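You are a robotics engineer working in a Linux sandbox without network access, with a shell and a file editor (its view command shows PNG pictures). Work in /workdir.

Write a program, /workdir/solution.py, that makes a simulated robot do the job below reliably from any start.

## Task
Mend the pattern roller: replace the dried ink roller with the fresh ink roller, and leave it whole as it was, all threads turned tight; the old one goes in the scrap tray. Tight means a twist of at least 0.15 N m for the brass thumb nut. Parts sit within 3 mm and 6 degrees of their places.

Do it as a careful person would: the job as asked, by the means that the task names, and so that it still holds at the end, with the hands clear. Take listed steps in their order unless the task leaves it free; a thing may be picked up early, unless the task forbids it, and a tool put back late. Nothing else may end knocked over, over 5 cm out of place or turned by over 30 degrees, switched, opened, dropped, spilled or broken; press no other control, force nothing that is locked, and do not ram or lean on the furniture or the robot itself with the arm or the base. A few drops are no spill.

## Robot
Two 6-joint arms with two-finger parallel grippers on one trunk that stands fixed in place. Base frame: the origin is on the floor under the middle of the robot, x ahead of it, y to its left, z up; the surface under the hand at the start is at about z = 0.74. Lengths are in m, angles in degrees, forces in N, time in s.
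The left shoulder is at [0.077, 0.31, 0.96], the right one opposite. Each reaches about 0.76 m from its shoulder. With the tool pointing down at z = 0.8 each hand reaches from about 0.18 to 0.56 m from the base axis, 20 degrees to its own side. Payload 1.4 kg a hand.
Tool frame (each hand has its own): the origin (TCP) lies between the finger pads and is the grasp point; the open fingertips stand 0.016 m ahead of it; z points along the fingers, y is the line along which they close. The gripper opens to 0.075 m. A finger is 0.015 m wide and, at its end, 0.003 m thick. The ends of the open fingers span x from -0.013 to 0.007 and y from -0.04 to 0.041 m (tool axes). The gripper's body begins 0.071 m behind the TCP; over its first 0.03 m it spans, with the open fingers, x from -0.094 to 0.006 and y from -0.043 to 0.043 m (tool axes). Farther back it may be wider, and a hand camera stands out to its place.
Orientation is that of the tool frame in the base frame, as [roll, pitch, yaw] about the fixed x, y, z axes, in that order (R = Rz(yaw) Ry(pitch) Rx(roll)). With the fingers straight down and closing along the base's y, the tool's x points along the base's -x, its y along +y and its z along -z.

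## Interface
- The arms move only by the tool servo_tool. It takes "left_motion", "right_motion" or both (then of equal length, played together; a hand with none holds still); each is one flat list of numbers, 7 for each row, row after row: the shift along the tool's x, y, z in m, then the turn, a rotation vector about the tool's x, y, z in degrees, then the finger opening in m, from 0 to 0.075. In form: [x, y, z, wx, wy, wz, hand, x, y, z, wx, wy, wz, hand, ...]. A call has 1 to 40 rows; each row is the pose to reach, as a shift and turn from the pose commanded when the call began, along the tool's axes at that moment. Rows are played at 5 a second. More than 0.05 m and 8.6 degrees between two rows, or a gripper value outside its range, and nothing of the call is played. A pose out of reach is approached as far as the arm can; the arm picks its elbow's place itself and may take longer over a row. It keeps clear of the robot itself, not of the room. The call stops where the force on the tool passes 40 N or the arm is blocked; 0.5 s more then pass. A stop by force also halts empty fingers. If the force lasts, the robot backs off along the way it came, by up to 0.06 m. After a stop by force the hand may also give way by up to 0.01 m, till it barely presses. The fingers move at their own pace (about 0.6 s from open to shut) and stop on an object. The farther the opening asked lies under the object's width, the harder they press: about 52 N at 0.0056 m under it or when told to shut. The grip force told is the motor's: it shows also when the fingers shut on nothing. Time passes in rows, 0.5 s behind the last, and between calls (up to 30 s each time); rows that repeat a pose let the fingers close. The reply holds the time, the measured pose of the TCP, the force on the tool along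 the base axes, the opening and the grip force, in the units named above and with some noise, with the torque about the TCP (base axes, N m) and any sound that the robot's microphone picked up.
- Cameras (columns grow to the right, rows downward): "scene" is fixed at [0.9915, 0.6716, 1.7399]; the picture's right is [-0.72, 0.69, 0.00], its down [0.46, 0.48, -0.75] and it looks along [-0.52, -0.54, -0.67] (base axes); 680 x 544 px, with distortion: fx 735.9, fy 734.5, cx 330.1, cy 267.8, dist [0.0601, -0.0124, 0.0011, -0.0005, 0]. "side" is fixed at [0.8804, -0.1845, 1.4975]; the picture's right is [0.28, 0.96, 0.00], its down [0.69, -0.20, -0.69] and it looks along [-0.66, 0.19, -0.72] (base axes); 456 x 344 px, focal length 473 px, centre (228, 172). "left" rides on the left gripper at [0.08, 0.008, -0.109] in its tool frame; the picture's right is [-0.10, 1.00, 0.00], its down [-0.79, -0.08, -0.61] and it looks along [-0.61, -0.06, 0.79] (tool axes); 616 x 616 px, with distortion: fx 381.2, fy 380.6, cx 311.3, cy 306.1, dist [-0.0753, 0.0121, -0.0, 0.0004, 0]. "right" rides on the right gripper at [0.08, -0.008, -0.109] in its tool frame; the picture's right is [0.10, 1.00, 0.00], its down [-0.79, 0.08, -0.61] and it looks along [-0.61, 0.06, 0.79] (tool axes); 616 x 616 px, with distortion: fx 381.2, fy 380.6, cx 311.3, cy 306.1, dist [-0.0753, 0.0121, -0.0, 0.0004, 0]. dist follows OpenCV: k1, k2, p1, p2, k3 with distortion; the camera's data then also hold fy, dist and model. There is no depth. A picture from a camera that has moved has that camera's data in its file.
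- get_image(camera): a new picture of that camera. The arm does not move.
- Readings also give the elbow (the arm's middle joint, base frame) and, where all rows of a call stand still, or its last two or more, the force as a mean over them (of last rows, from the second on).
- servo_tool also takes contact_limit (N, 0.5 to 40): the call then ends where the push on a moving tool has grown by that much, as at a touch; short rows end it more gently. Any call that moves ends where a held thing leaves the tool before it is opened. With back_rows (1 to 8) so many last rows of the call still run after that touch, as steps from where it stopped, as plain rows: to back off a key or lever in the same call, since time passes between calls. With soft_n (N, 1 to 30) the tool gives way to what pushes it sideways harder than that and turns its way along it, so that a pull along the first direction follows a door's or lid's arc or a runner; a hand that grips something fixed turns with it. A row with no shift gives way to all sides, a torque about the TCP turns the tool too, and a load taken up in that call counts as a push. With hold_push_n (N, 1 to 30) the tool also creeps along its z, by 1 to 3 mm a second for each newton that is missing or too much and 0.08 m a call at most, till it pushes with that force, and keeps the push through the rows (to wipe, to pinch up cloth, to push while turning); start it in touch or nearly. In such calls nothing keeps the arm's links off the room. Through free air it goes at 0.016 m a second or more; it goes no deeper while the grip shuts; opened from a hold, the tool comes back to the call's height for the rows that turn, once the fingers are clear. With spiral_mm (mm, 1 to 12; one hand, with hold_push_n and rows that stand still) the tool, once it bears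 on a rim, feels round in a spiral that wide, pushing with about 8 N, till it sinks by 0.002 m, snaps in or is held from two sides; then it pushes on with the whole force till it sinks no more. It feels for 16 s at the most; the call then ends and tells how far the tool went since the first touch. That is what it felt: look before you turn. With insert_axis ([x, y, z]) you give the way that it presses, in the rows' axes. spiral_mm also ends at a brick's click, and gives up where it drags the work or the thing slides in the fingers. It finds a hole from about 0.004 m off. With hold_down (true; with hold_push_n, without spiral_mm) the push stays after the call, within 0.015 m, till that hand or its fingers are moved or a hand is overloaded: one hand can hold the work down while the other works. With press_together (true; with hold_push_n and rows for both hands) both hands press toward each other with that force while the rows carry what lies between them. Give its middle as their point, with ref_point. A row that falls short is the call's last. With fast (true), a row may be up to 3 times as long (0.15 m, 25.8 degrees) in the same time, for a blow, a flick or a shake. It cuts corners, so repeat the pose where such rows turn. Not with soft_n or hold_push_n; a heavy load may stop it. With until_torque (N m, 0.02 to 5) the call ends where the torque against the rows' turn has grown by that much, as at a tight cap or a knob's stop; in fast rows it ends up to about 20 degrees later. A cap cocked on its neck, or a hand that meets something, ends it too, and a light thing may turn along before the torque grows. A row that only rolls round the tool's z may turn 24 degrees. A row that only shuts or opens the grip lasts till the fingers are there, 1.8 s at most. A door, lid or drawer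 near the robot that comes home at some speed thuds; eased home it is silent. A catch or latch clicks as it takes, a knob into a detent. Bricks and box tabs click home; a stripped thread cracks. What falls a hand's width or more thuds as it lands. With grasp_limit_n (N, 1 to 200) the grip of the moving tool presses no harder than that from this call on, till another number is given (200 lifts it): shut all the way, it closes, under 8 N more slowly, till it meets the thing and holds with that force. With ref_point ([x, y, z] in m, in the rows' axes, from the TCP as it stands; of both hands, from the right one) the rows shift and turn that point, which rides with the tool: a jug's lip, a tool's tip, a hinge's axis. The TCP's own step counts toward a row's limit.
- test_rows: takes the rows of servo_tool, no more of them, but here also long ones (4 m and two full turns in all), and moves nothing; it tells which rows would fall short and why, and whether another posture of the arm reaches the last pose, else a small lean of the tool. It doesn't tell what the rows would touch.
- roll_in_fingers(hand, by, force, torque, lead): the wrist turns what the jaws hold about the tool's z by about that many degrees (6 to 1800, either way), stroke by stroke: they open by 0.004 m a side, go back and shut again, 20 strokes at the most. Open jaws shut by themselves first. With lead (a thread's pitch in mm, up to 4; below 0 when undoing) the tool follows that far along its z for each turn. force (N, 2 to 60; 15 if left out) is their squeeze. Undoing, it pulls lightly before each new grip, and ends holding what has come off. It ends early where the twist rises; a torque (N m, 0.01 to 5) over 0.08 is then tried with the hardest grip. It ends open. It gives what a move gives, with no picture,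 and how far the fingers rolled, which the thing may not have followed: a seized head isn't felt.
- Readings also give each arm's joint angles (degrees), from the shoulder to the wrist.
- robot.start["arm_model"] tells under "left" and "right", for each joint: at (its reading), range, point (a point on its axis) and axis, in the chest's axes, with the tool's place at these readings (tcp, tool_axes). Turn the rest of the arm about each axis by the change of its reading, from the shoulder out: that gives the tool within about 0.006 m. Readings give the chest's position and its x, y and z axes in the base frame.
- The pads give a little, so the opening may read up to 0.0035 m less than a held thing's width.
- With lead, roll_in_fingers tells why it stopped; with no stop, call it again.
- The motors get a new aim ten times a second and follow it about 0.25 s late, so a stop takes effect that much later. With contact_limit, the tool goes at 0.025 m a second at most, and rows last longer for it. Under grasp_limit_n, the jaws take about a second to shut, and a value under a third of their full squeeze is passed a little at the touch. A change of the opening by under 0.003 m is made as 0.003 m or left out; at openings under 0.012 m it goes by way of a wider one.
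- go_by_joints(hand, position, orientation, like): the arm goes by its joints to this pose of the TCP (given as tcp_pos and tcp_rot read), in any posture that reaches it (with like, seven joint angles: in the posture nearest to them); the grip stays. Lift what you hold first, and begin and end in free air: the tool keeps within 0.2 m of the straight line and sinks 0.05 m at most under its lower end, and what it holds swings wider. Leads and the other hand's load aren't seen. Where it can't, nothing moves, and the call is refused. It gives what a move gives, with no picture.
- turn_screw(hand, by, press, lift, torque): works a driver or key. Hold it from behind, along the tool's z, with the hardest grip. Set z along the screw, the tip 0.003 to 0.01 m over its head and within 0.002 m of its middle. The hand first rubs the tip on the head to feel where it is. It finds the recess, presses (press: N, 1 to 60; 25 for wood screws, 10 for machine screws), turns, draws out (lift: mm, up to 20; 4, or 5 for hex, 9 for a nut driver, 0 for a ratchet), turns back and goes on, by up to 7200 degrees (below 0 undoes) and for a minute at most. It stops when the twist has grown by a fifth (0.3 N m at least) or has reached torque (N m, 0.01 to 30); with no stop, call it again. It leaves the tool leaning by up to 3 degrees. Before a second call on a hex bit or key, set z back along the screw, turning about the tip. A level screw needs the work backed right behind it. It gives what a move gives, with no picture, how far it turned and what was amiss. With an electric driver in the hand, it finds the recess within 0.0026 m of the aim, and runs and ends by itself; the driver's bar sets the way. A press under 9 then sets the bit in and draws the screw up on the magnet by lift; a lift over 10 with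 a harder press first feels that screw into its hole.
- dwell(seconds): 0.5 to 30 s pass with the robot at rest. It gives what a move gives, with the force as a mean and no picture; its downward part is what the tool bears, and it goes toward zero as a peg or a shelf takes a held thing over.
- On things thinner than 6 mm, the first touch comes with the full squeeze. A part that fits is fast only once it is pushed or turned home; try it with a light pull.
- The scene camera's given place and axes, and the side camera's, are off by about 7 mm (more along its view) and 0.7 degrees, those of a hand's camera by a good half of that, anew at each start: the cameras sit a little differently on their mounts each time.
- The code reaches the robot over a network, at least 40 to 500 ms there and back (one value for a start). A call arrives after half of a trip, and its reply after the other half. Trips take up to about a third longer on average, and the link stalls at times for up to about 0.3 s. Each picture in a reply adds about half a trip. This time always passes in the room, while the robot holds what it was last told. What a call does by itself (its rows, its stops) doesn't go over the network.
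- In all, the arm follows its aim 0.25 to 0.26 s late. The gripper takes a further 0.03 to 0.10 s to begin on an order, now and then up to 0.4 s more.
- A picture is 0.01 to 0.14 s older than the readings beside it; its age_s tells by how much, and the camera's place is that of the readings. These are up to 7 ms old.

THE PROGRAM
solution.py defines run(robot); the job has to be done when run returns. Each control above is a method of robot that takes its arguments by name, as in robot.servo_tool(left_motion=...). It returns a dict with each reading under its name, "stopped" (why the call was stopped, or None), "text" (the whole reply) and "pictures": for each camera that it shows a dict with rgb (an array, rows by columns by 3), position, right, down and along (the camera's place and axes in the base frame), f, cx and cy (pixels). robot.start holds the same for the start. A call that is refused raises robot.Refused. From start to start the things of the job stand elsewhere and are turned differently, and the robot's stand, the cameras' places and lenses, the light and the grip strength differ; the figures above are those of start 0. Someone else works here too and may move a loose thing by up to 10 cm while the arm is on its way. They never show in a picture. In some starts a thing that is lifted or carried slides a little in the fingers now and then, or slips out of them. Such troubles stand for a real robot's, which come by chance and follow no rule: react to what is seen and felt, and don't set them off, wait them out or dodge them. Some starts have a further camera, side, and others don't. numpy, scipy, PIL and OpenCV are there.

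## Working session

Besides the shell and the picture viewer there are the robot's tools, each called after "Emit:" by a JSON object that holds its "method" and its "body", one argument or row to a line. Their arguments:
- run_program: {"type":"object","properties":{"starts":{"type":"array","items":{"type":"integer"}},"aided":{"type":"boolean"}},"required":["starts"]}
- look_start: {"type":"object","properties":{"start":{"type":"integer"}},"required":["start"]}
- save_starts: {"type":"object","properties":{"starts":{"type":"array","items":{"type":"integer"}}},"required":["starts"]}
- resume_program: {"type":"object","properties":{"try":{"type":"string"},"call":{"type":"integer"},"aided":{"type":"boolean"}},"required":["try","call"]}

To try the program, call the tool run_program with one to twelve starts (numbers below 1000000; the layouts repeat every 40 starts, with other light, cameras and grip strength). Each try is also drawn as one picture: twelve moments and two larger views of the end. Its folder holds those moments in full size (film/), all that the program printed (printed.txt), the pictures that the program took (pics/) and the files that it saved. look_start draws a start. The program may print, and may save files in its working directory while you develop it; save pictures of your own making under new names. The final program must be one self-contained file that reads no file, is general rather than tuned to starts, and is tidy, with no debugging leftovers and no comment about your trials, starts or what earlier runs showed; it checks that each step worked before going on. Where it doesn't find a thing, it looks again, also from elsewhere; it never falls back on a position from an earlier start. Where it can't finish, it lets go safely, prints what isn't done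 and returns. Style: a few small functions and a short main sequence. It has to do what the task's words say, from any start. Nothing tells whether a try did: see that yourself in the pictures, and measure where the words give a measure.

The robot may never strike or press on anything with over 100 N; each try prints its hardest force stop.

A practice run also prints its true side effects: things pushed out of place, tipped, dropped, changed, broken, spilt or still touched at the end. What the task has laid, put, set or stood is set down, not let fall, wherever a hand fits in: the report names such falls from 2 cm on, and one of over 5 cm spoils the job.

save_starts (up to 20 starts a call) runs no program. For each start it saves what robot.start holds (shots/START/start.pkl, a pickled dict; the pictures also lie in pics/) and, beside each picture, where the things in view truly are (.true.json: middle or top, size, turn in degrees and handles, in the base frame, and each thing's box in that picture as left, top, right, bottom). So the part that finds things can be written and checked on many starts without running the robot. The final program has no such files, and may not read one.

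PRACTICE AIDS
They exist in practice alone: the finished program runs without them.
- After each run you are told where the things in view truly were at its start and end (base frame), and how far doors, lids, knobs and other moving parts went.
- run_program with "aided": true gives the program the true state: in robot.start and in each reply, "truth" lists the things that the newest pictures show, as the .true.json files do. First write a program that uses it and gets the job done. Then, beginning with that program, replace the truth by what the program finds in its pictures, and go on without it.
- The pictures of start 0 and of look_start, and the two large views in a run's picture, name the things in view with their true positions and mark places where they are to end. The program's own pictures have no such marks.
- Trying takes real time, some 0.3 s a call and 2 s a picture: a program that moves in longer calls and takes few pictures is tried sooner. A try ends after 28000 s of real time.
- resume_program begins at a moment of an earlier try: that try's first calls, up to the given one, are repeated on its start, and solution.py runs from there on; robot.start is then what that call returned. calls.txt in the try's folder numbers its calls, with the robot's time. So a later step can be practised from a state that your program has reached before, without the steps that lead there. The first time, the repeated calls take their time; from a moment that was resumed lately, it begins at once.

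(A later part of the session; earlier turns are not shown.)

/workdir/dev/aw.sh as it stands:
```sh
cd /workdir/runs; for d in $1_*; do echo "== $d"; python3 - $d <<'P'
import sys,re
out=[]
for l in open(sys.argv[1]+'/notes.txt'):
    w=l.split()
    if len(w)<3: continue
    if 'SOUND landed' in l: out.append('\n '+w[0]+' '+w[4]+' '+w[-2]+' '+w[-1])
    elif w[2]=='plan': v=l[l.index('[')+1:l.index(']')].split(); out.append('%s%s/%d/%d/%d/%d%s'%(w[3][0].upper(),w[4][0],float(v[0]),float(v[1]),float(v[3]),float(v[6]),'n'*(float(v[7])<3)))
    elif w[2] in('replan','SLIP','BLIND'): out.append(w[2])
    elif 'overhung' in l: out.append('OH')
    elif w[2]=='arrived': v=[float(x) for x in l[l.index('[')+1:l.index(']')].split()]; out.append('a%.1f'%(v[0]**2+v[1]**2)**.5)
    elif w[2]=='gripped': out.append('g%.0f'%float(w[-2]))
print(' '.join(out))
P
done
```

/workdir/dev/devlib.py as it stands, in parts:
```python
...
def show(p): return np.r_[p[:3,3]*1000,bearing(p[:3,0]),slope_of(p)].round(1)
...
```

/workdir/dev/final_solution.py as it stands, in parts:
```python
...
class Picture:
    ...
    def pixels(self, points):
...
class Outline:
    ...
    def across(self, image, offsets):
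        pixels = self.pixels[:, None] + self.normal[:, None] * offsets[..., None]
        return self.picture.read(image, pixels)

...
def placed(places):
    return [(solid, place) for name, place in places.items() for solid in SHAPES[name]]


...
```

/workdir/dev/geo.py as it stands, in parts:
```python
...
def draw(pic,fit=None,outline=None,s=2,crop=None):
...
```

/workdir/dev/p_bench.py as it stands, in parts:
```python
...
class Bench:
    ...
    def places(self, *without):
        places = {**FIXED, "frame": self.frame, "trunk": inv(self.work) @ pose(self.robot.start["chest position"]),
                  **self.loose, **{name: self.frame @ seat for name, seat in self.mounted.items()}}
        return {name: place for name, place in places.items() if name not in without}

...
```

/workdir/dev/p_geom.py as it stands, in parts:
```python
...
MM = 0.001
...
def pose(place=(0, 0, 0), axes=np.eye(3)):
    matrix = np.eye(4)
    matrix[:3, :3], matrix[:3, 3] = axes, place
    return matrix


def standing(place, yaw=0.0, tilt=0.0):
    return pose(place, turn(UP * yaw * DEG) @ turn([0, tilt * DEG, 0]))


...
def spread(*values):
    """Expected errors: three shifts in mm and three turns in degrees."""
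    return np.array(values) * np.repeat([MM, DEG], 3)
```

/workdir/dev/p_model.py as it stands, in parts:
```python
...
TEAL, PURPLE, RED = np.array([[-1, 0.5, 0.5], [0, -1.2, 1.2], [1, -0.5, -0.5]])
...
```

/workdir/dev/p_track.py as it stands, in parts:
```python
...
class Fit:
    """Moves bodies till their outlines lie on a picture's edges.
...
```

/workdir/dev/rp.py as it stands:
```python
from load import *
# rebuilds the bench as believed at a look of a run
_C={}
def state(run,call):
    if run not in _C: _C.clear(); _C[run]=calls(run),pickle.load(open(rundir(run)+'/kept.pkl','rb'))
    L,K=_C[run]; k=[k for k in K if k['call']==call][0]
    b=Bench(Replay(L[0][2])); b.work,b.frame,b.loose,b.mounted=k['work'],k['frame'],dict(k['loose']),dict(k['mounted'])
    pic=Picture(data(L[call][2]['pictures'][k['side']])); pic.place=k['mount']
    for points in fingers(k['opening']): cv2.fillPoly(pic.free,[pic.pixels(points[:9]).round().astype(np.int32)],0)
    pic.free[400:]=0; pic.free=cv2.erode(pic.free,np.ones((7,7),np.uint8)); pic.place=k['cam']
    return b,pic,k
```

Emit:
{"method": "run_program", "body": {
  "starts": [0,14,10,7,24,33],
  "aided": true
}}

```text
start 0: the program ran to its end; ended at 1028 s after 553 calls; force stops 0; side effects: none; picture: runs/034_start0/film.png
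truly, at the start (base frame, m): stamp wheel middle [0.47, 0.045, 0.77], turned -90.0 degrees; fresh ink roller middle [0.47, 0.123, 0.762], turned -54.0 degrees; side plate middle [0.47, -0.001, 0.788], turned -90.0 degrees; brass thumb nut middle [0.47, -0.043, 0.796], turned -90.0 degrees; dried ink roller middle [0.47, 0.001, 0.77], turned -90.0 degrees; roller scrap top [0.395, -0.215, 0.753], turned -90.0 degrees; scrap tray middle [0.395, -0.215, 0.761], turned -90.0 degrees; pattern roller board middle [0.41, -0.05, 0.75], turned -90.0 degrees; roller frame middle [0.47, -0.047, 0.775], turned -90.0 degrees; glitter jar middle [0.42, 0.66, 0.768], turned -80.0 degrees; glue bottle middle [0.5, 0.65, 0.8], turned -110.0 degrees; word stamp middle [0.57, -0.28, 0.777], turned -90.0 degrees; note card middle [0.567, 0.52, 0.741], turned -90.0 degrees; word stamp middle [0.57, -0.38, 0.777], turned -90.0 degrees; ink pad middle [0.62, 0.37, 0.748], turned -90.0 degrees; craft mat middle [0.62, -0.03, 0.741], turned -90.0 degrees
truly, at the end (base frame, m): stamp wheel middle [0.47, 0.046, 0.77], turned -91.0 degrees; fresh ink roller middle [0.47, 0.123, 0.762], turned -54.0 degrees; side plate middle [0.42, 0.011, 0.76], turned -79.0 degrees; brass thumb nut middle [0.426, -0.026, 0.754], turned 85.0 degrees; dried ink roller middle [0.425, -0.112, 0.762], turned -59.0 degrees; roller scrap top [0.395, -0.215, 0.753], turned -90.0 degrees; scrap tray middle [0.395, -0.215, 0.761], turned -90.0 degrees; chipboard tag middle [0.544, -0.52, 0.8], turned -90.0 degrees; word stamp middle [0.57, -0.38, 0.777], turned -90.0 degrees; chipboard tag middle [0.566, -0.52, 0.8], turned -90.0 degrees; word stamp middle [0.57, -0.28, 0.777], turned -90.0 degrees; chipboard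 tag middle [0.588, -0.52, 0.8], turned -90.0 degrees; ink pad middle [0.62, 0.37, 0.748], turned -90.0 degrees; tag rack middle [0.58, -0.52, 0.759], turned -90.0 degrees; chipboard tag middle [0.615, -0.52, 0.8], turned -90.0 degrees; pattern roller board middle [0.41, -0.05, 0.75], turned -90.0 degrees
truly, parts that move: tag punch lever turns from 0 (shut) to 26 (open) degrees: -0 at the start, -0 to -0 on the way, -0 at the end; eyelet press handle turns from 0 (shut) to 60 (open) degrees: -0 at the start, -0 to -0 on the way, -0 at the end
nut [-39.5 -76.    5.  -31.7   0. ] fetched in 0 calls
nut [-43.7 -27.6   5.  -10.3   0. ] fetched in 0 calls
plate [-44.4 -18.5  13.    3.8   0. ] fetched in 23 calls
plate FAILED the side plate is nowhere to be seen [0. 0. 0. 0. 0.]
old [-18.4  -3.   21.5  35.   17.4] fetched in 30 calls

start 14: the program ran to its end; ended at 820 s after 440 calls; force stops 0; side effects: none; picture: runs/034_start14/film.png
truly, at the start (base frame, m): stamp wheel middle [0.47, 0.145, 0.77], turned -90.0 degrees; fresh ink roller middle [0.419, 0.243, 0.762], turned 178.0 degrees; side plate middle [0.47, 0.099, 0.788], turned -90.0 degrees; brass thumb nut middle [0.47, 0.057, 0.796], turned -90.0 degrees; dried ink roller middle [0.47, 0.101, 0.77], turned -90.0 degrees; roller scrap top [0.395, -0.115, 0.753], turned -90.0 degrees; scrap tray middle [0.395, -0.115, 0.761], turned -90.0 degrees; pattern roller board middle [0.41, 0.05, 0.75], turned -90.0 degrees; roller frame middle [0.47, 0.053, 0.775], turned -90.0 degrees; ink pad middle [0.62, 0.33, 0.748], turned -90.0 degrees; word stamp middle [0.57, -0.18, 0.777], turned -90.0 degrees; craft mat middle [0.62, 0.07, 0.741], turned -90.0 degrees; word stamp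 middle [0.57, -0.28, 0.777], turned -90.0 degrees; ink pad middle [0.62, 0.47, 0.748], turned -90.0 degrees
truly, at the end (base frame, m): stamp wheel middle [0.471, 0.144, 0.77], turned -90.0 degrees; fresh ink roller middle [0.419, 0.243, 0.762], turned 178.0 degrees; side plate middle [0.385, 0.068, 0.76], turned -90.0 degrees; brass thumb nut middle [0.421, -0.009, 0.754], turned 104.0 degrees; dried ink roller middle [0.385, -0.034, 0.762], turned 33.0 degrees; roller scrap top [0.395, -0.115, 0.753], turned -90.0 degrees; chipboard tag middle [0.544, -0.42, 0.8], turned -90.0 degrees; chipboard tag middle [0.566, -0.42, 0.8], turned -90.0 degrees; scrap tray middle [0.395, -0.115, 0.761], turned -90.0 degrees; tag rack middle [0.58, -0.42, 0.759], turned -90.0 degrees; word stamp middle [0.57, -0.28, 0.777], turned -90.0 degrees; ink pad middle [0.62, 0.33, 0.748], turned -90.0 degrees; ink pad middle [0.62, 0.47, 0.748], turned -90.0 degrees; pattern roller board middle [0.41, 0.05, 0.75], turned -90.0 degrees; word stamp middle [0.57, -0.18, 0.777], turned -90.0 degrees
truly, parts that move: tag punch lever turns from 0 (shut) to 26 (open) degrees: -0 at the start, -0 to -0 on the way, -0 at the end
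nut [-43.3  -9.7   5.  -13.5   0. ] fetched in 0 calls
nut [-35.2 -15.6   5.  -52.7   0. ] fetched in 20 calls
plate [-31.7  -6.1  26.3  -9.8  31. ] fetched in 35 calls
The side plate slipped out of the fingers.
plate [-87.4 -32.5  10.7  -1.1   0. ] fetched in 0 calls
plate [-45.2  -9.8   3.    0.4   0. ] fetched in 27 calls
old [-38.9 -40.5  14.5 178.9  90. ] fetched in 22 calls

start 10: the program ran to its end; ended at 1935 s after 736 calls; force stops 0; side effects: none; picture: runs/034_start10/film.png
truly, at the start (base frame, m): stamp wheel middle [0.42, 0.045, 0.77], turned -90.0 degrees; fresh ink roller middle [0.294, 0.124, 0.762], turned 66.0 degrees; side plate middle [0.42, -0.001, 0.788], turned -90.0 degrees; brass thumb nut middle [0.42, -0.043, 0.796], turned -90.0 degrees; dried ink roller middle [0.42, 0.001, 0.77], turned -90.0 degrees; roller scrap top [0.345, -0.215, 0.753], turned -90.0 degrees; scrap tray middle [0.345, -0.215, 0.761], turned -90.0 degrees; word stamp middle [0.52, -0.28, 0.777], turned -90.0 degrees; roller frame middle [0.42, -0.047, 0.775], turned -90.0 degrees; pattern roller board middle [0.36, -0.05, 0.75], turned -90.0 degrees; word stamp middle [0.52, -0.38, 0.777], turned -90.0 degrees; card offcut middle [0.6, -0.215, 0.741], turned -168.0 degrees; ink pad middle [0.57, 0.23, 0.748], turned -90.0 degrees; craft mat middle [0.57, -0.03, 0.741], turned -90.0 degrees; marker middle [0.625, -0.33, 0.747], turned -96.0 degrees; chipboard tag middle [0.516, -0.52, 0.8], turned -90.0 degrees
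truly, at the end (base frame, m): stamp wheel middle [0.421, 0.046, 0.77], turned -107.0 degrees; fresh ink roller middle [0.295, 0.124, 0.762], turned 66.0 degrees; side plate middle [0.336, -0.033, 0.76], turned -90.0 degrees; brass thumb nut middle [0.376, -0.088, 0.754], turned 114.0 degrees; dried ink roller middle [0.376, -0.128, 0.762], turned -166.0 degrees; roller scrap top [0.346, -0.215, 0.753], turned -90.0 degrees; scrap tray middle [0.346, -0.215, 0.761], turned -90.0 degrees; chipboard tag middle [0.516, -0.52, 0.8], turned -90.0 degrees; word stamp middle [0.52, -0.38, 0.777], turned -90.0 degrees; chipboard tag middle [0.538, -0.52, 0.8], turned -90.0 degrees; word stamp middle [0.52, -0.28, 0.777], turned -90.0 degrees; tag rack middle [0.53, -0.52, 0.759], turned -90.0 degrees; chipboard tag middle [0.565, -0.52, 0.8], turned -90.0 degrees; ink pad middle [0.57, 0.23, 0.748], turned -90.0 degrees; pattern roller board middle [0.361, -0.05, 0.75], turned -90.0 degrees
truly, parts that move: eyelet press ram slides from 0 (shut) to 48 (open) mm: -0 at the start, -0 to -0 on the way, -0 at the end; tag punch lever turns from 0 (shut) to 26 (open) degrees: -0 at the start, -0 to -0 on the way, -0 at the end; eyelet press handle turns from 0 (shut) to 60 (open) degrees: -0 at the start, -0 to -0 on the way, -0 at the end
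nut [-44.7 -84.1   1.7 128.3  42.7] fetched in 4 calls
nut [-48.  -91.   10.2 127.1  46. ] fetched in 4 calls
plate [-40.6 -19.2   8.5   6.1   5.5] fetched in 21 calls
plate [-56.3   7.4   8.4   7.8  20.1] fetched in 21 calls
plate [-35.6   5.4  13.1   4.3  38.2] fetched in 47 calls
old [-54.9 -11.   14.5  87.   90. ] fetched in 289 calls

start 7: the program ran to its end; ended at 1062 s after 506 calls; force stops 0; side effects: none; picture: runs/034_start7/film.png
truly, at the start (base frame, m): stamp wheel middle [0.47, 0.045, 0.77], turned -90.0 degrees; fresh ink roller middle [0.392, 0.165, 0.762], turned 99.0 degrees; side plate middle [0.47, -0.001, 0.788], turned -90.0 degrees; brass thumb nut middle [0.47, -0.043, 0.796], turned -90.0 degrees; dried ink roller middle [0.47, 0.001, 0.77], turned -90.0 degrees; roller scrap top [0.395, -0.215, 0.753], turned -90.0 degrees; pattern roller board middle [0.41, -0.05, 0.75], turned -90.0 degrees; scrap tray middle [0.395, -0.215, 0.761], turned -90.0 degrees; roller frame middle [0.47, -0.047, 0.775], turned -90.0 degrees; ink pad middle [0.62, 0.23, 0.748], turned -90.0 degrees; word stamp middle [0.57, -0.28, 0.777], turned -90.0 degrees
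truly, at the end (base frame, m): stamp wheel middle [0.47, 0.045, 0.77], turned -90.0 degrees; fresh ink roller middle [0.392, 0.165, 0.762], turned 99.0 degrees; side plate middle [0.382, -0.032, 0.76], turned -90.0 degrees; brass thumb nut middle [0.422, -0.099, 0.754], turned -176.0 degrees; dried ink roller middle [0.413, -0.04, 0.762], turned -111.0 degrees; roller scrap top [0.395, -0.215, 0.753], turned -90.0 degrees; scrap tray middle [0.395, -0.215, 0.761], turned -90.0 degrees; glitter jar middle [0.42, 0.66, 0.768], turned -80.0 degrees; word stamp middle [0.57, -0.38, 0.777], turned -90.0 degrees; word stamp middle [0.57, -0.28, 0.777], turned -90.0 degrees; note card middle [0.567, 0.52, 0.741], turned -90.0 degrees; ink pad middle [0.62, 0.37, 0.748], turned -90.0 degrees; pattern roller board middle [0.41, -0.05, 0.75], turned -90.0 degrees
truly, parts that move: tag punch lever turns from 0 (shut) to 26 (open) degrees: -0 at the start, -0 to -0 on the way, -0 at the end
nut [  45.2 -116.2    3.3    9.6   21.8] fetched in 120 calls
The thumb nut slipped out of the fingers.
nut [ -48.7 -101.1    5.   -15.7    0. ] fetched in 0 calls
plate [-66.3  22.4  10.1  -3.6   6.9] fetched in 20 calls
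plate [-61.9   5.1   9.8   1.5  25.9] fetched in 21 calls
plate [-53.2 -11.7   7.7   1.   16.7] fetched in 24 calls
old [-57.9 -41.6  12.7  38.9   0. ] fetched in 0 calls

start 24: the program ran to its end; ended at 1139 s after 528 calls; force stops 0; side effects: none; picture: runs/034_start24/film.png
truly, at the start (base frame, m): stamp wheel middle [0.37, 0.095, 0.77], turned -90.0 degrees; fresh ink roller middle [0.223, 0.126, 0.762], turned 142.0 degrees; side plate middle [0.37, 0.049, 0.788], turned -90.0 degrees; brass thumb nut middle [0.37, 0.007, 0.796], turned -90.0 degrees; dried ink roller middle [0.37, 0.051, 0.77], turned -90.0 degrees; roller scrap top [0.295, -0.165, 0.753], turned -90.0 degrees; scrap tray middle [0.295, -0.165, 0.761], turned -90.0 degrees; pattern roller board middle [0.31, 0.0, 0.75], turned -90.0 degrees; roller frame middle [0.37, 0.003, 0.775], turned -90.0 degrees; word stamp middle [0.47, -0.23, 0.777], turned -90.0 degrees; ink pad middle [0.52, 0.28, 0.748], turned -90.0 degrees; craft mat middle [0.52, 0.02, 0.741], turned -90.0 degrees; card offcut middle [0.55, -0.165, 0.741], turned -168.0 degrees; word stamp middle [0.47, -0.33, 0.777], turned -90.0 degrees; ink pad middle [0.52, 0.42, 0.748], turned -90.0 degrees; marker middle [0.575, -0.28, 0.747], turned -96.0 degrees
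truly, at the end (base frame, m): stamp wheel middle [0.37, 0.095, 0.77], turned -89.0 degrees; fresh ink roller middle [0.223, 0.126, 0.762], turned 142.0 degrees; side plate middle [0.334, 0.051, 0.763], turned -85.0 degrees; brass thumb nut middle [0.326, -0.056, 0.754], turned 123.0 degrees; dried ink roller middle [0.28, -0.068, 0.762], turned -75.0 degrees; roller scrap top [0.295, -0.165, 0.753], turned -90.0 degrees; chipboard tag middle [0.444, -0.47, 0.8], turned -90.0 degrees; chipboard tag middle [0.466, -0.47, 0.8], turned -90.0 degrees; chipboard tag middle [0.488, -0.47, 0.8], turned -90.0 degrees; word stamp middle [0.47, -0.33, 0.777], turned -90.0 degrees; scrap tray middle [0.295, -0.165, 0.761], turned -90.0 degrees; tag rack middle [0.48, -0.47, 0.759], turned -90.0 degrees; chipboard tag middle [0.515, -0.47, 0.8], turned -90.0 degrees; word stamp middle [0.47, -0.23, 0.777], turned -90.0 degrees; ink pad middle [0.52, 0.42, 0.748], turned -90.0 degrees; ink pad middle [0.52, 0.28, 0.748], turned -90.0 degrees
nut [-45.7 -33.    5.  -39.2   0. ] fetched in 0 calls
nut [ -44.9 -107.5    5.     4.3    0. ] fetched in 0 calls
plate [-33.8  -7.2  21.9 -11.7  31. ] fetched in 22 calls
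plate FAILED the side plate could not be brought to its place [-40.2  -0.4  16.3 179.8  48.6]
old [ -40.4 -153.2   14.5  154.1   90. ] fetched in 122 calls

start 33: the program ran to its end; ended at 781 s after 392 calls; force stops 0; side effects: none; picture: runs/034_start33/film.png
truly, at the start (base frame, m): stamp wheel middle [0.47, 0.045, 0.77], turned -90.0 degrees; fresh ink roller middle [0.392, 0.161, 0.762], turned -132.0 degrees; side plate middle [0.47, -0.001, 0.788], turned -90.0 degrees; brass thumb nut middle [0.47, -0.043, 0.796], turned -90.0 degrees; dried ink roller middle [0.47, 0.001, 0.77], turned -90.0 degrees; roller scrap top [0.395, -0.215, 0.753], turned -90.0 degrees; scrap tray middle [0.395, -0.215, 0.761], turned -90.0 degrees; pattern roller board middle [0.41, -0.05, 0.75], turned -90.0 degrees; roller frame middle [0.47, -0.047, 0.775], turned -90.0 degrees; word stamp middle [0.57, -0.28, 0.777], turned -90.0 degrees; ink pad middle [0.62, 0.23, 0.748], turned -90.0 degrees; craft mat middle [0.62, -0.03, 0.741], turned -90.0 degrees; card offcut middle [0.65, -0.215, 0.741], turned -168.0 degrees; word stamp middle [0.57, -0.38, 0.777], turned -90.0 degrees; ink pad middle [0.62, 0.37, 0.748], turned -90.0 degrees
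truly, at the end (base frame, m): stamp wheel middle [0.47, 0.046, 0.77], turned -90.0 degrees; fresh ink roller middle [0.392, 0.161, 0.762], turned -131.0 degrees; side plate middle [0.43, 0.015, 0.76], turned -80.0 degrees; brass thumb nut middle [0.429, -0.007, 0.754], turned -114.0 degrees; dried ink roller middle [0.421, -0.118, 0.762], turned -166.0 degrees; roller scrap top [0.395, -0.215, 0.753], turned -90.0 degrees; scrap tray middle [0.395, -0.215, 0.761], turned -90.0 degrees; chipboard tag middle [0.544, -0.52, 0.8], turned -90.0 degrees; word stamp middle [0.57, -0.38, 0.777], turned -90.0 degrees; chipboard tag middle [0.566, -0.52, 0.8], turned -90.0 degrees; word stamp middle [0.57, -0.28, 0.777], turned -90.0 degrees; chipboard tag middle [0.588, -0.52, 0.8], turned -90.0 degrees; tag rack middle [0.58, -0.52, 0.759], turned -90.0 degrees; pattern roller board middle [0.41, -0.05, 0.75], turned -90.0 degrees
truly, parts that move: tag punch lever turns from 0 (shut) to 26 (open) degrees: -0 at the start, -0 to -0 on the way, -0 at the end
nut [-47.9 -72.4   5.  -19.3   0. ] fetched in 0 calls
nut [-42.5  -8.3   5.  -10.4   0. ] fetched in 0 calls
plate FAILED the side plate could not be brought to its place [ -41.5   15.    13.  -166.6    0. ]
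old [ -46.5 -114.2   14.5 -177.2   90. ] fetched in 21 calls
```

```bash
cd /workdir/dev; sh aw.sh 034
```

```text
== 034_start0
Nr/-10/15/0/0 a0.4 g23 Nr/10/15/0/0 a0.6 g22 
 164 nut T(-39,-75,5 112/180) Nr/10/22/0/0 replan Nr/10/22/0/0 a0.5 g22 
 184 nut T(-43,-27,5 83/0) Pr/90/15/-2/0 a1.4 g32 Pl/-90/15/-2/0 a1.7 g32 
 235 plate T(-44,-17,13 -86/0) Pr/90/15/-2/0 a0.4 g32 Pl/-90/15/-2/0 a1.1 g32 
 278 plate T(-35,10,21 -81/52) Pr/90/15/-2/0 replan Pr/90/29/-2/0 replan Pr/90/22/-2/0n Pl/-90/15/-2/0 replan Pr/90/36/-2/0n replan Pr/90/15/-2/0n replan Pr/90/29/-2/0n Ol/-90/22/0/0 Or/90/15/0/0 Ol/-90/29/0/0 Or/90/29/0/0 a1.4 g28 Or/-10/15/0/0 a0.2 g28 
 520 old T(-20,-2,25 -121/16) Ol/-130/22/0/0 a1.7 g28
== 034_start10
Nl/-10/15/0/0 a1.1 g23 Nr/-10/15/0/0 a0.4 g23 
 161 nut T(-45,-83,5 55/180) Nl/-10/15/0/0 replan Nr/-10/15/0/0 a0.6 g23 
 189 nut T(-45,-89,5 114/0) Nr/127/22/0/0 replan Pr/90/15/-2/0 a0.6 g32 Pl/-90/15/-2/0 a0.6 g32 
 241 plate T(-40,-21,9 -84/5) Pr/90/15/-2/0 a0.5 g31 Pl/-90/15/-2/0 a0.4 g32 
 283 plate T(-55,5,8 -82/160) Pl/-90/15/-2/-10 a0.3 g32 Pr/90/15/-2/0 a0.2 g32 
 325 plate T(-37,3,15 -86/125) Pr/90/15/-24/18n Pl/-90/15/-24/18n a1.1 g6 Pl/-90/15/-24/0 a0.5 g31 Ol/-90/22/0/0 a0.4 g28 Or/-10/15/0/0 a0.8 g28 
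 445 old T(-54,-11,14 176/90) Or/0/15/0/0 Ol/0/22/0/0 Or/0/22/0/0 Ol/0/29/0/0 Or/0/15/0/0 Ol/0/22/0/0 Or/0/29/0/0 Ol/0/36/0/0 BLIND a4.0 g26 BLIND Or/77/36/0/0 a0.7 g28
== 034_start14
Nl/-10/15/0/0 a1.2 g23 Nl/-10/15/0/0 a1.8 g23 
 169 nut T(-42,-9,5 75/180) Nl/0/22/0/0 replan Nl/0/22/0/0 a1.5 g23 
 190 nut T(-35,-15,5 115/0) Nl/0/29/0/0 a0.8 g23 Pl/-90/15/-2/0 a0.8 g32 Pr/90/22/-2/0 a1.1 g32 
 266 plate T(-31,-8,25 -93/25) Pr/90/15/-2/0 replan Pr/90/22/22/0 a1.4 g31 Pl/-90/15/-2/0 a0.8 g32 SLIP 
 318 plate T(-87,-35,11 -91/0) Pl/-90/15/-2/0 a0.7 g32 
 336 plate T(-45,-12,3 -90/0) Pr/90/15/-2/0 a0.7 g32 OH Ol/-90/15/0/0 a0.3 g28 Ol/-10/15/0/0 a1.5 g28 
 415 old T(-39,-40,15 -91/90) Or/-1/36/0/0 BLIND BLIND a1.5 g28
== 034_start24
Nl/-30/15/0/0 a0.7 g23 Nl/-30/15/0/0 a1.1 g23 
 156 nut T(-44,-32,5 50/180) Nl/-30/22/0/0 replan Nl/-10/15/0/0 a0.6 g23 
 181 nut T(-44,-107,5 123/0) Pr/90/15/-2/0 a0.4 g32 Pr/90/15/-2/0 a0.7 g31 
 228 plate T(-36,-10,24 -94/23) Pr/90/15/-2/0 a0.6 g31 Pl/-90/15/-2/0 a0.0 g31 
 270 plate T(-46,-1,16 -86/90) Ol/-110/15/0/0 replan Or/110/22/0/0 a0.1 g28 Ol/-50/15/0/0 a1.5 g28 
 404 old T(-40,-153,15 64/90) Ol/-130/15/0/0 a0.7 g26 Or/-39/-28/0/0 Or/-39/-28/0/0 Or/-40/-28/0/0 Or/-39/-28/0/0 Or/-39/-28/0/0 Or/-39/-28/0/0 Or/140/15/0/0 a0.4 g28 Or/130/29/0/0 a1.4 g28
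== 034_start33
Nr/-10/15/0/0 a0.8 g23 Nr/-10/15/0/0 a0.6 g23 
 168 nut T(-47,-71,5 -66/0) Nl/-10/15/0/0 a0.7 g23 
 187 nut T(-41,-8,5 -114/180) Pr/90/15/-2/0 a1.1 g32 Pl/-90/15/-2/0 a1.5 g32 
 240 plate T(-40,14,11 -80/7) Pr/90/29/-24/0n replan Pr/90/0/22/2n replan Ol/-90/22/0/0 a0.8 g28 Or/-10/15/0/0 a0.6 g28 
 369 old T(-46,-113,15 -87/90) Or/2/36/0/0 a1.7 g27
== 034_start7
Nr/-10/15/0/0 a1.0 g23 Nr/-10/15/0/0 a0.5 g23 
 159 nut T(47,-115,3 53/160) Nr/9/15/0/0 replan Nr/0/22/0/0 replan Nr/0/29/0/0 a1.5 g23 Nl/-50/22/0/0 a0.6 g23 Nl/70/-42/0/0 a1.0 g23 Nr/111/22/0/0 a1.3 g23 Nr/-10/15/0/0 a0.9 g23 SLIP 
 296 nut T(-48,-100,5 -176/0) Pl/-90/15/-2/0 a1.4 g31 Pl/-90/15/-2/0 a0.9 g31 
 343 plate T(-66,20,10 -93/173) Pl/-90/15/-2/0 a1.0 g31 Pr/90/15/-2/0 a0.5 g31 
 383 plate T(-61,3,10 -88/26) Pr/90/15/-2/-15 a0.6 g31 Pl/-90/15/-2/0 a1.1 g31 
 427 plate T(-53,-14,8 -89/163) Pr/90/15/-2/-6 a1.2 g32 Ol/-90/15/0/0 a1.1 g28 Ol/-50/15/0/0 a1.4 g28 
 504 old T(-57,-41,13 -111/180)
```

```bash
cd /workdir/dev; awk '$1>=278 && $1<=400' ../runs/034_start0/notes.txt | grep -v "  fit \| look \|track tray\|track fresh\|lineup\|split" | cut -c1-175 | head -50; echo; awk '$1>=240 && $1<=262' ../runs/034_start33/notes.txt | grep -v "  fit \| look \|track tray\|track fresh\|lineup\|split" | cut -c1-175 | head -20;  echo; awk '$1>=270 && $1<=285' ../runs/034_start24/notes.txt | grep -v "  fit \| look \|track tray\|track fresh\|lineup\|split" | cut -c1-175 | head
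```

```text
278 519s    seated plate 0.15 [-0.02  0.05 -1.72  0.73 -0.14 -0.31] z 37.28 T(-35,10,21 -81/52) T(1,-47,26 -89/0)
278 519s    spot plate 0.64 [ -34.5   11.1   19.1 -168.2   24.8] T(-35,10,21 -81/52)
278 519s SOUND landed plate [ -34.5   11.1   19.1 -168.2   24.8] T(-35,10,21 -81/52)
281 522s    spot plate 0.79 [-36.   12.   21.1  16.9  50.7] T(-35,10,21 -81/52)
282 522s plan plate right [90.  15.   5.5 -2.  15.   0.   0.   6. ] put 90.00 15.00 [-90.  -30.   10.7   0.    0. ] (33,)
286 536s    track plate 0.68 [-34.3  13.6  18.7  14.4  41.9] T(-35,10,21 -81/52)
286 536s    replan [ 2.55  1.99  2.54 -1.4   8.71 -1.54] 8.75 -0.08 41.54
287 536s plan plate right [90.  29.   5.5 -2.  29.   0.   0.   6. ] put 90.00 29.00 [-90.  -30.   10.7   0.    0. ] (24,)
291 542s    track plate 0.81 [-36.1  12.5  20.8  16.5  50.8] T(-35,10,21 -81/52)
294 548s    track plate 0.87 [-34.9  13.7  20.2  17.8  49. ] T(-34,11,21 -79/50)
298 556s    track plate 0.80 [-35.   14.7  20.5  24.4  64.7] T(-34,12,21 -76/66)
298 556s    replan [ -0.68   0.14  -0.14   4.77 -15.1    5.1 ] 22.74 -0.31 17.96
299 556s plan plate right [90.  22.   5.5 -2.  22.  25.   0.   2.5] put 90.00 22.00 [-90.  -30.   10.7   0.    0. ] (19,)
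303 563s    track plate 0.69 [-31.4  16.5  20.3  17.5  52.8] T(-32,13,21 -79/64)
306 569s    track plate 0.54 [-31.3  16.5  21.2  18.4  57.6] T(-31,13,21 -79/67)
310 582s    seated plate 0.11 [ 0.02  0.2  -0.42 -0.34  0.01  0.12] z 38.58 T(-31,13,21 -79/67) T(1,-47,26 -89/0)
312 584s    seated plate 0.12 [-0.06  0.03 -0.08 -0.13 -0.02  0.02] z 38.92 T(-31,13,21 -79/67) T(1,-47,26 -89/0)
312 584s    spot plate 0.61 [ -20.7   14.7    3.5 -166.8   26.5] T(-31,13,21 -79/67)
315 587s    seated plate 0.09 [ 0.02 -0.18 -0.94  0.07  0.03 -0.1 ] z 38.06 T(-31,13,21 -79/67) T(1,-47,26 -89/0)
317 589s    seated plate 0.08 [-0.04 -0.27 -1.22  0.2  -0.07 -0.1 ] z 37.78 T(-31,13,21 -79/67) T(1,-47,26 -89/0)
317 589s    spot plate 0.62 [ -22.6   18.2    2.3 -168.4    7.7] T(-31,13,21 -79/67)
320 591s    seated plate 0.09 [-0.02 -0.11 -1.03  0.03 -0.05 -0.01] z 37.97 T(-31,13,21 -79/67) T(1,-47,26 -89/0)
322 594s    seated plate 0.09 [ 0.02  0.1  -0.83  0.05  0.09 -0.02] z 38.17 T(-31,13,21 -79/67) T(1,-47,26 -89/0)
326 597s    seated plate 0.14 [ 0.02  0.06 -0.62 -0.09  0.05  0.05] z 38.38 T(-31,13,21 -79/67) T(1,-47,26 -89/0)
326 597s    spot plate 0.65 [-25.3  17.5  12.4  15.3  43.7] T(-31,13,21 -79/67)
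329 599s    seated plate 0.09 [-0.04  0.19 -1.2  -0.05 -0.06  0.04] z 37.80 T(-31,13,21 -79/67) T(1,-47,26 -89/0)
331 602s    seated plate 0.10 [-0.03 -0.01 -0.8  -0.07  0.04  0.04] z 38.20 T(-31,13,21 -79/67) T(1,-47,26 -89/0)
331 602s    spot plate 0.66 [ -22.9   15.9    4.4 -167.3    6.5] T(-31,13,21 -79/67)
334 604s    seated plate 0.09 [-0.08 -0.06 -1.81  0.55 -0.2  -0.24] z 37.19 T(-31,13,21 -79/67) T(1,-47,26 -89/0)
336 606s    seated plate 0.11 [-0.05 -0.13 -1.17  0.15 -0.04 -0.12] z 37.83 T(-31,13,21 -79/67) T(1,-47,26 -89/0)
340 609s    seated plate 0.12 [-0.02  0.05 -1.37 -0.08 -0.07  0.02] z 37.63 T(-31,13,21 -79/67) T(1,-47,26 -89/0)
340 609s    spot plate 0.64 [-25.5  17.3  13.   15.2  43.8] T(-31,13,21 -79/67)
343 612s    seated plate 0.11 [-0.06  0.06 -0.64 -0.13 -0.07  0.03] z 38.36 T(-31,13,21 -79/67) T(1,-47,26 -89/0)
345 614s    seated plate 0.10 [-0.05  0.12 -0.32 -0.41 -0.15  0.15] z 38.68 T(-31,13,21 -79/67) T(1,-47,26 -89/0)
349 617s    seated plate 0.14 [ 0.   -0.06 -1.38  0.09 -0.04 -0.07] z 37.62 T(-31,13,21 -79/67) T(1,-47,26 -89/0)
349 617s    spot plate 0.68 [-34.2  13.6  25.9  18.4  58.6] T(-31,13,21 -79/67)
350 617s plan plate left [-90.   15.    5.5  -2.   15.    0.    0.    6. ] put -90.00 15.00 [-90.  -30.   10.7   0.    0. ] (35,)
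353 627s    track plate 0.63 [-29.5  15.1  19.4  16.6  53.4] T(-31,13,21 -79/67)
353 627s    replan [ 5.16  1.58  0.23 -0.64  5.16 -0.46] 5.20 -1.86 46.32
354 627s plan plate right [90.  36.   5.5 -2.  36.  25.   0.   2.5] put 90.00 36.00 [-90.  -30.   10.7   0.    0. ] (7,)
359 643s    track plate 0.74 [-31.9  15.5  20.6  21.   66.3] T(-31,13,21 -79/67)
359 643s    replan [ -3.22   0.21  -1.7    1.96 -12.72   0.6 ] 12.87 2.66 13.32
360 643s plan plate right [90.  15.   5.5 -2.  15.  25.   0.   2.5] put 90.00 15.00 [-90.  -30.   10.7   0.    0. ] (15,)
364 649s    track plate 0.70 [-30.2  17.3  19.4  16.6  51.9] T(-31,13,21 -79/67)
364 649s    replan [ 2.82  2.19  4.02 -2.78 14.15 -1.19] 14.39 0.73 35.84
365 649s plan plate right [90.  29.   5.5 -2.  29.  25.   0.   2.5] put 90.00 29.00 [-90.  -30.   10.7   0.    0. ] (0,)
369 654s    track plate 0.60 [-30.3  17.3  20.   18.2  55.5] T(-31,13,21 -79/67)
372 661s    track plate 0.48 [-28.1  19.9  19.9  19.1  67.7] T(-29,14,20 -80/78)
376 674s    seated plate 0.12 [-0.07  0.1  -0.21 -0.09 -0.11  0.05] z 38.79 T(-28,14,20 -80/78) T(1,-47,26 -89/0)
378 676s    seated plate 0.10 [-0.01  0.   -1.11  0.26 -0.03 -0.11] z 37.89 T(-28,14,20 -80/78) T(1,-47,26 -89/0)

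240 488s    spot plate 0.63 [ -41.2   14.1   13.  -166.7    0. ] T(-40,14,11 -80/7)
240 488s SOUND landed plate [ -41.2   14.1   13.  -166.7    0. ] T(-40,14,11 -80/7)
243 492s    spot plate 0.74 [ -40.8   15.9   11.1 -170.2    7.2] T(-40,14,11 -80/7)
246 498s    spot plate 0.90 [-40.8  15.9  11.1   9.6   7.5] T(-40,14,11 -80/7)
247 498s plan plate right [ 90.   29.    5.5 -24.   29.   25.    0.    2.5] put 90.00 29.00 [-90.  -30.   10.7   0.    0. ] (7,)
251 512s    track plate 0.93 [-40.7  15.8  10.9   9.5   7.5] T(-40,14,11 -80/7)
251 512s    replan [ 0.29 -0.12 16.64  0.03  0.64 -0.01] 0.02 -13.58 24.15
256 525s    spot plate 0.62 [ -40.8   12.    13.  -166.6    0. ] T(-40,14,11 -80/7)
259 528s    spot plate 0.73 [ -40.1   15.9    9.8 -170.     6.7] T(-40,14,11 -80/7)
262 532s    spot plate 0.74 [ -40.    15.9    9.8 -169.9    6.7] T(-40,14,11 -80/7)

270 552s    spot plate 0.66 [ -40.1   -1.1   15.9 -178.2   49.4] T(-46,-1,16 -86/90)
270 552s SOUND landed plate [ -40.1   -1.1   15.9 -178.2   49.4] T(-46,-1,16 -86/90)
273 556s    spot plate 0.65 [-39.1   3.   14.4   4.   48.2] T(-46,-1,16 -86/90)
276 559s    spot plate 0.66 [ -40.1   -0.6   16.3 -179.7   48.5] T(-46,-1,16 -86/90)
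279 563s    spot plate 0.64 [-40.5   0.1  16.7 178.7  48.7] T(-46,-1,16 -86/90)
282 567s    spot plate 0.66 [ -40.1   -0.9   16.  -179.2   48.7] T(-46,-1,16 -86/90)
285 571s    spot plate 0.65 [-40.4  -0.   16.5 179.1  48.8] T(-46,-1,16 -86/90)
```

```bash
cd /workdir/dev; awk '$1>=445 && $1<=740' ../runs/034_start10/notes.txt | grep -v "  fit \| look \|track tray\|track fresh\|lineup\|split" | cut -c1-200 | head -30; echo; awk '$1>=425 && $1<=470' ../runs/034_start24/notes.txt | grep -v "  fit \| look \|track tray\|track fresh\|lineup" | cut -c1-220 | head -24
```

```text
445 926s    seated old 0 [0. 0. 0. 0. 0. 0.] z 21.00 T(-54,-11,14 176/90) T(2,-47,26 -89/0)
445 926s    spot old 0.68 [-54.9 -11.   14.5  87.   90. ] T(-54,-11,14 176/90)
445 926s SOUND landed old [-54.9 -11.   14.5  87.   90. ] T(-54,-11,14 176/90)
446 926s plan old right [  0.  15.   5.   0.  15. 120.   0.   6.] put -10.00 15.00 [ -50.  -140.    12.7    0.     0. ] (-14,)
449 936s    track old 0 [-60.9 -12.1  25.9 149.7  89. ] T(-54,-11,14 176/90)
456 960s    spot old 0.66 [-54.3 -11.5  14.5 -96.7  90. ] T(-54,-11,14 176/90)
463 989s    spot old 0.83 [-54.9 -10.8  14.5  82.1  90. ] T(-54,-11,14 176/90)
477 1048s    spot old 0.73 [-55.1 -11.4  14.5  86.4  90. ] T(-54,-11,14 176/90)
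478 1048s plan old left [  0.  22.   5.   0.  22. 120.   0.   6.] put -10.00 22.00 [ -50.  -140.    12.7    0.     0. ] (-16,)
482 1065s    track old 0.61 [-52.7 -11.2  14.5 -91.7  90. ] T(-54,-11,14 176/90)
486 1073s    track old 0.53 [-55.1 -11.7  14.5  89.3  90. ] T(-54,-11,14 176/90)
492 1089s    spot old 0.65 [-54.2 -11.5  14.5 -96.4  90. ] T(-54,-11,14 176/90)
499 1120s    spot old 0.83 [-54.9 -10.7  14.5 -98.2  90. ] T(-54,-11,14 176/90)
513 1179s    spot old 0.74 [-55.2 -11.2  14.5  86.4  90. ] T(-54,-11,14 176/90)
514 1179s plan old right [  0.  22.   5.   0.  22. 120.   0.   6.] put -10.00 22.00 [ -50.  -140.    12.7    0.     0. ] (-18,)
517 1189s    track old 0 [ -55.1  -11.7   15.5 -132.4   90.8] T(-54,-11,14 176/90)
524 1214s    spot old 0.68 [-54.2 -11.5  14.5 -96.3  90. ] T(-54,-11,14 176/90)
531 1244s    spot old 0.85 [-54.9 -10.7  14.5  82.   90. ] T(-54,-11,14 176/90)
545 1302s    spot old 0.72 [-55.  -11.1  14.5  86.5  90. ] T(-54,-11,14 176/90)
546 1302s plan old left [  0.  29.   5.   0.  29. 120.   0.   6.] put -10.00 29.00 [ -50.  -140.    12.7    0.     0. ] (-19,)
550 1319s    track old 0.53 [-55.5 -11.5  14.5  86.8  90. ] T(-54,-11,14 176/90)
556 1335s    spot old 0.67 [-54.2 -11.5  14.5 -96.3  90. ] T(-54,-11,14 176/90)
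563 1366s    spot old 0.87 [-55.  -10.8  14.5  82.   90. ] T(-54,-11,14 176/90)
577 1426s    spot old 0.68 [-55.1 -11.1  14.5  86.6  90. ] T(-54,-11,14 176/90)
578 1426s plan old right [  0.  15.   5.   0.  15. 120.   0.   6.] put -10.00 15.00 [ -50.  -140.    12.7    0.     0. ] (-20,)
581 1437s    track old 0 [-61.3 -11.5  26.6 131.1  89. ] T(-54,-11,14 176/90)
588 1461s    spot old 0.65 [-54.2 -11.5  14.5 -96.3  90. ] T(-54,-11,14 176/90)
595 1491s    spot old 0.85 [-54.9 -10.8  14.5 -97.5  90. ] T(-54,-11,14 176/90)
609 1549s    spot old 0.69 [-55.1 -11.4  14.5  86.6  90. ] T(-54,-11,14 176/90)
610 1549s plan old left [  0.  22.   5.   0.  22. 120.   0.   6.] put -10.00 22.00 [ -50.  -140.    12.7    0.     0. ] (-22,)

426 831s    short ["stopped in row 3 (left hand): the force on the tool changed by as much as was asked; the commanded pose now lies on the row's line, as far along as th"] [-2.3  3.6  0.7] [0.   0.02 0.02] 25.90 16.10
426 831s down [ -86.8 -128.6   17.3  102.7   89.4] 2.68 T(-87,-128,18 50/90)
429 836s    track old 0 [ -85.9 -126.5   16.3  -57.2   91.5] T(-87,-127,15 51/90)
431 843s    spot old 0.69 [ -87.8 -126.9   14.5  140.3   90. ] T(-87,-127,15 51/90)
432 843s plan old right [-39.72 -28.     7.     0.    36.    26.     0.     6.  ] put 70.00 36.00 [ -90.  -130.    12.7    0.     0. ] (24,)
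436 862s    track old 0 [ -88.2 -127.    17.6  -60.4   91.1] T(-87,-127,15 51/90)
439 873s    spot old 0.74 [ -87.8 -126.8   14.5  140.1   90. ] T(-87,-127,15 51/90)
440 873s plan old right [-39.9 -28.    7.    0.   36.   26.    0.    6. ] put 70.00 36.00 [ -90.  -130.    12.7    0.     0. ] (20,)
444 892s    track old 0 [ -88.2 -127.2   17.6  -10.7   91.2] T(-87,-127,15 51/90)
447 903s    spot old 0.73 [ -87.8 -126.8   14.5  139.9   90. ] T(-87,-127,15 51/90)
448 903s plan old right [-40.06 -28.     7.     0.    36.    26.     0.     6.  ] put 70.00 36.00 [ -90.  -130.    12.7    0.     0. ] (16,)
452 922s    track old 0 [ -87.6 -127.    14.2  130.4   89.2] T(-87,-127,15 51/90)
455 933s    spot old 0.76 [ -87.8 -127.    14.5  140.2   90. ] T(-87,-127,15 51/90)
456 933s plan old right [-39.79 -28.     7.     0.    36.    26.     0.     6.  ] put 70.00 36.00 [ -90.  -130.    12.7    0.     0. ] (12,)
460 952s    track old 0 [ -87.5 -126.6   12.1  -28.9   91.7] T(-87,-127,15 51/90)
463 963s    spot old 0.74 [ -87.9 -126.7   14.5  140.1   90. ] T(-87,-127,15 51/90)
464 963s plan old right [-39.86 -28.     7.     0.    36.    26.     0.     6.  ] put 70.00 36.00 [ -90.  -130.    12.7    0.     0. ] (8,)
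468 981s    track old 0 [ -88.  -127.1   16.8  -55.4   90.7] T(-87,-127,15 51/90)
```

```bash
cd /workdir/dev; cat > t75.py <<'E'
from rp import *
ims=[]
for run,call,p,yaw in [('034_start10',449,(-54.9,-11,14.5),86),('034_start10',486,(-54.9,-11,14.5),86),('034_start10',550,(-54.9,-11,14.5),86),('034_start24',429,(-87.8,-126.8,14.5),140),('034_start24',436,(-87.8,-126.8,14.5),140),('034_start24',431,(-87.8,-126.8,14.5),140)]:
    b,pic,k=state(run,call); name='old'; g=standing(np.array(p)*MM,yaw,90)
    for reach,doubt in ((24,spread(6,6,4,8,8,10)),(0,spread(2,2,0,0,0,3))):
        f=Fit(pic,[(placed({name:g}),pose(g[:3,3]),doubt)],reach,placed(b.places(name,'board')))
        inside = f.outline.across(pic.log, np.array([-3.0]))[:, 0]
        print(call,round(f.match,2),f.seen,round(f.outline.shown,2),show(f.motions[0]@g),round(np.percentile(inside @ PURPLE, 70),2))
        u=(pic.pixels(g[:3,3])*2).astype(int); im=draw(pic,f,s=2); ims.append(np.pad(im,((120,120),(120,120),(0,0)))[u[1]:u[1]+240,u[0]:u[0]+240])
cv2.imwrite('/workdir/v/m.png',np.vstack([np.hstack(ims[0::2]),np.hstack(ims[1::2])]))
E
python3 t75.py
```

```text
449 0.4 75 1.0 [-61.  -11.7  26.1  18.5  89.3] -0.03
449 0.34 48 0.78 [-55.2 -11.8  14.5 -86.6  90. ] -0.05
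486 0.53 74 0.76 [-53.9 -11.7  13.6 173.6  89.9] -0.07
486 0.54 80 0.77 [-55.1 -11.7  14.5  87.4  90. ] -0.07
550 0.52 69 0.69 [-56.6 -11.3  15.3 110.7  88.6] -0.07
550 0.5 72 0.72 [-55.5 -11.5  14.5  87.8  90. ] -0.07
429 0.42 77 1.0 [ -85.9 -126.6   16.2  -35.4   91.6] -0.05
429 0.42 77 1.0 [ -86.6 -127.1   14.5  -39.9   90. ] -0.04
436 0.38 62 1.0 [ -88.2 -127.    17.6  -59.8   91.1] 0.02
436 0.39 65 1.0 [ -87.7 -126.9   14.5  141.8   90. ] 0.03
431 0.68 92 1.0 [ -87.7 -126.9   14.4   53.1   89.8] -0.02
431 0.69 94 1.0 [ -87.8 -126.9   14.5  133.5   90. ] -0.02
```

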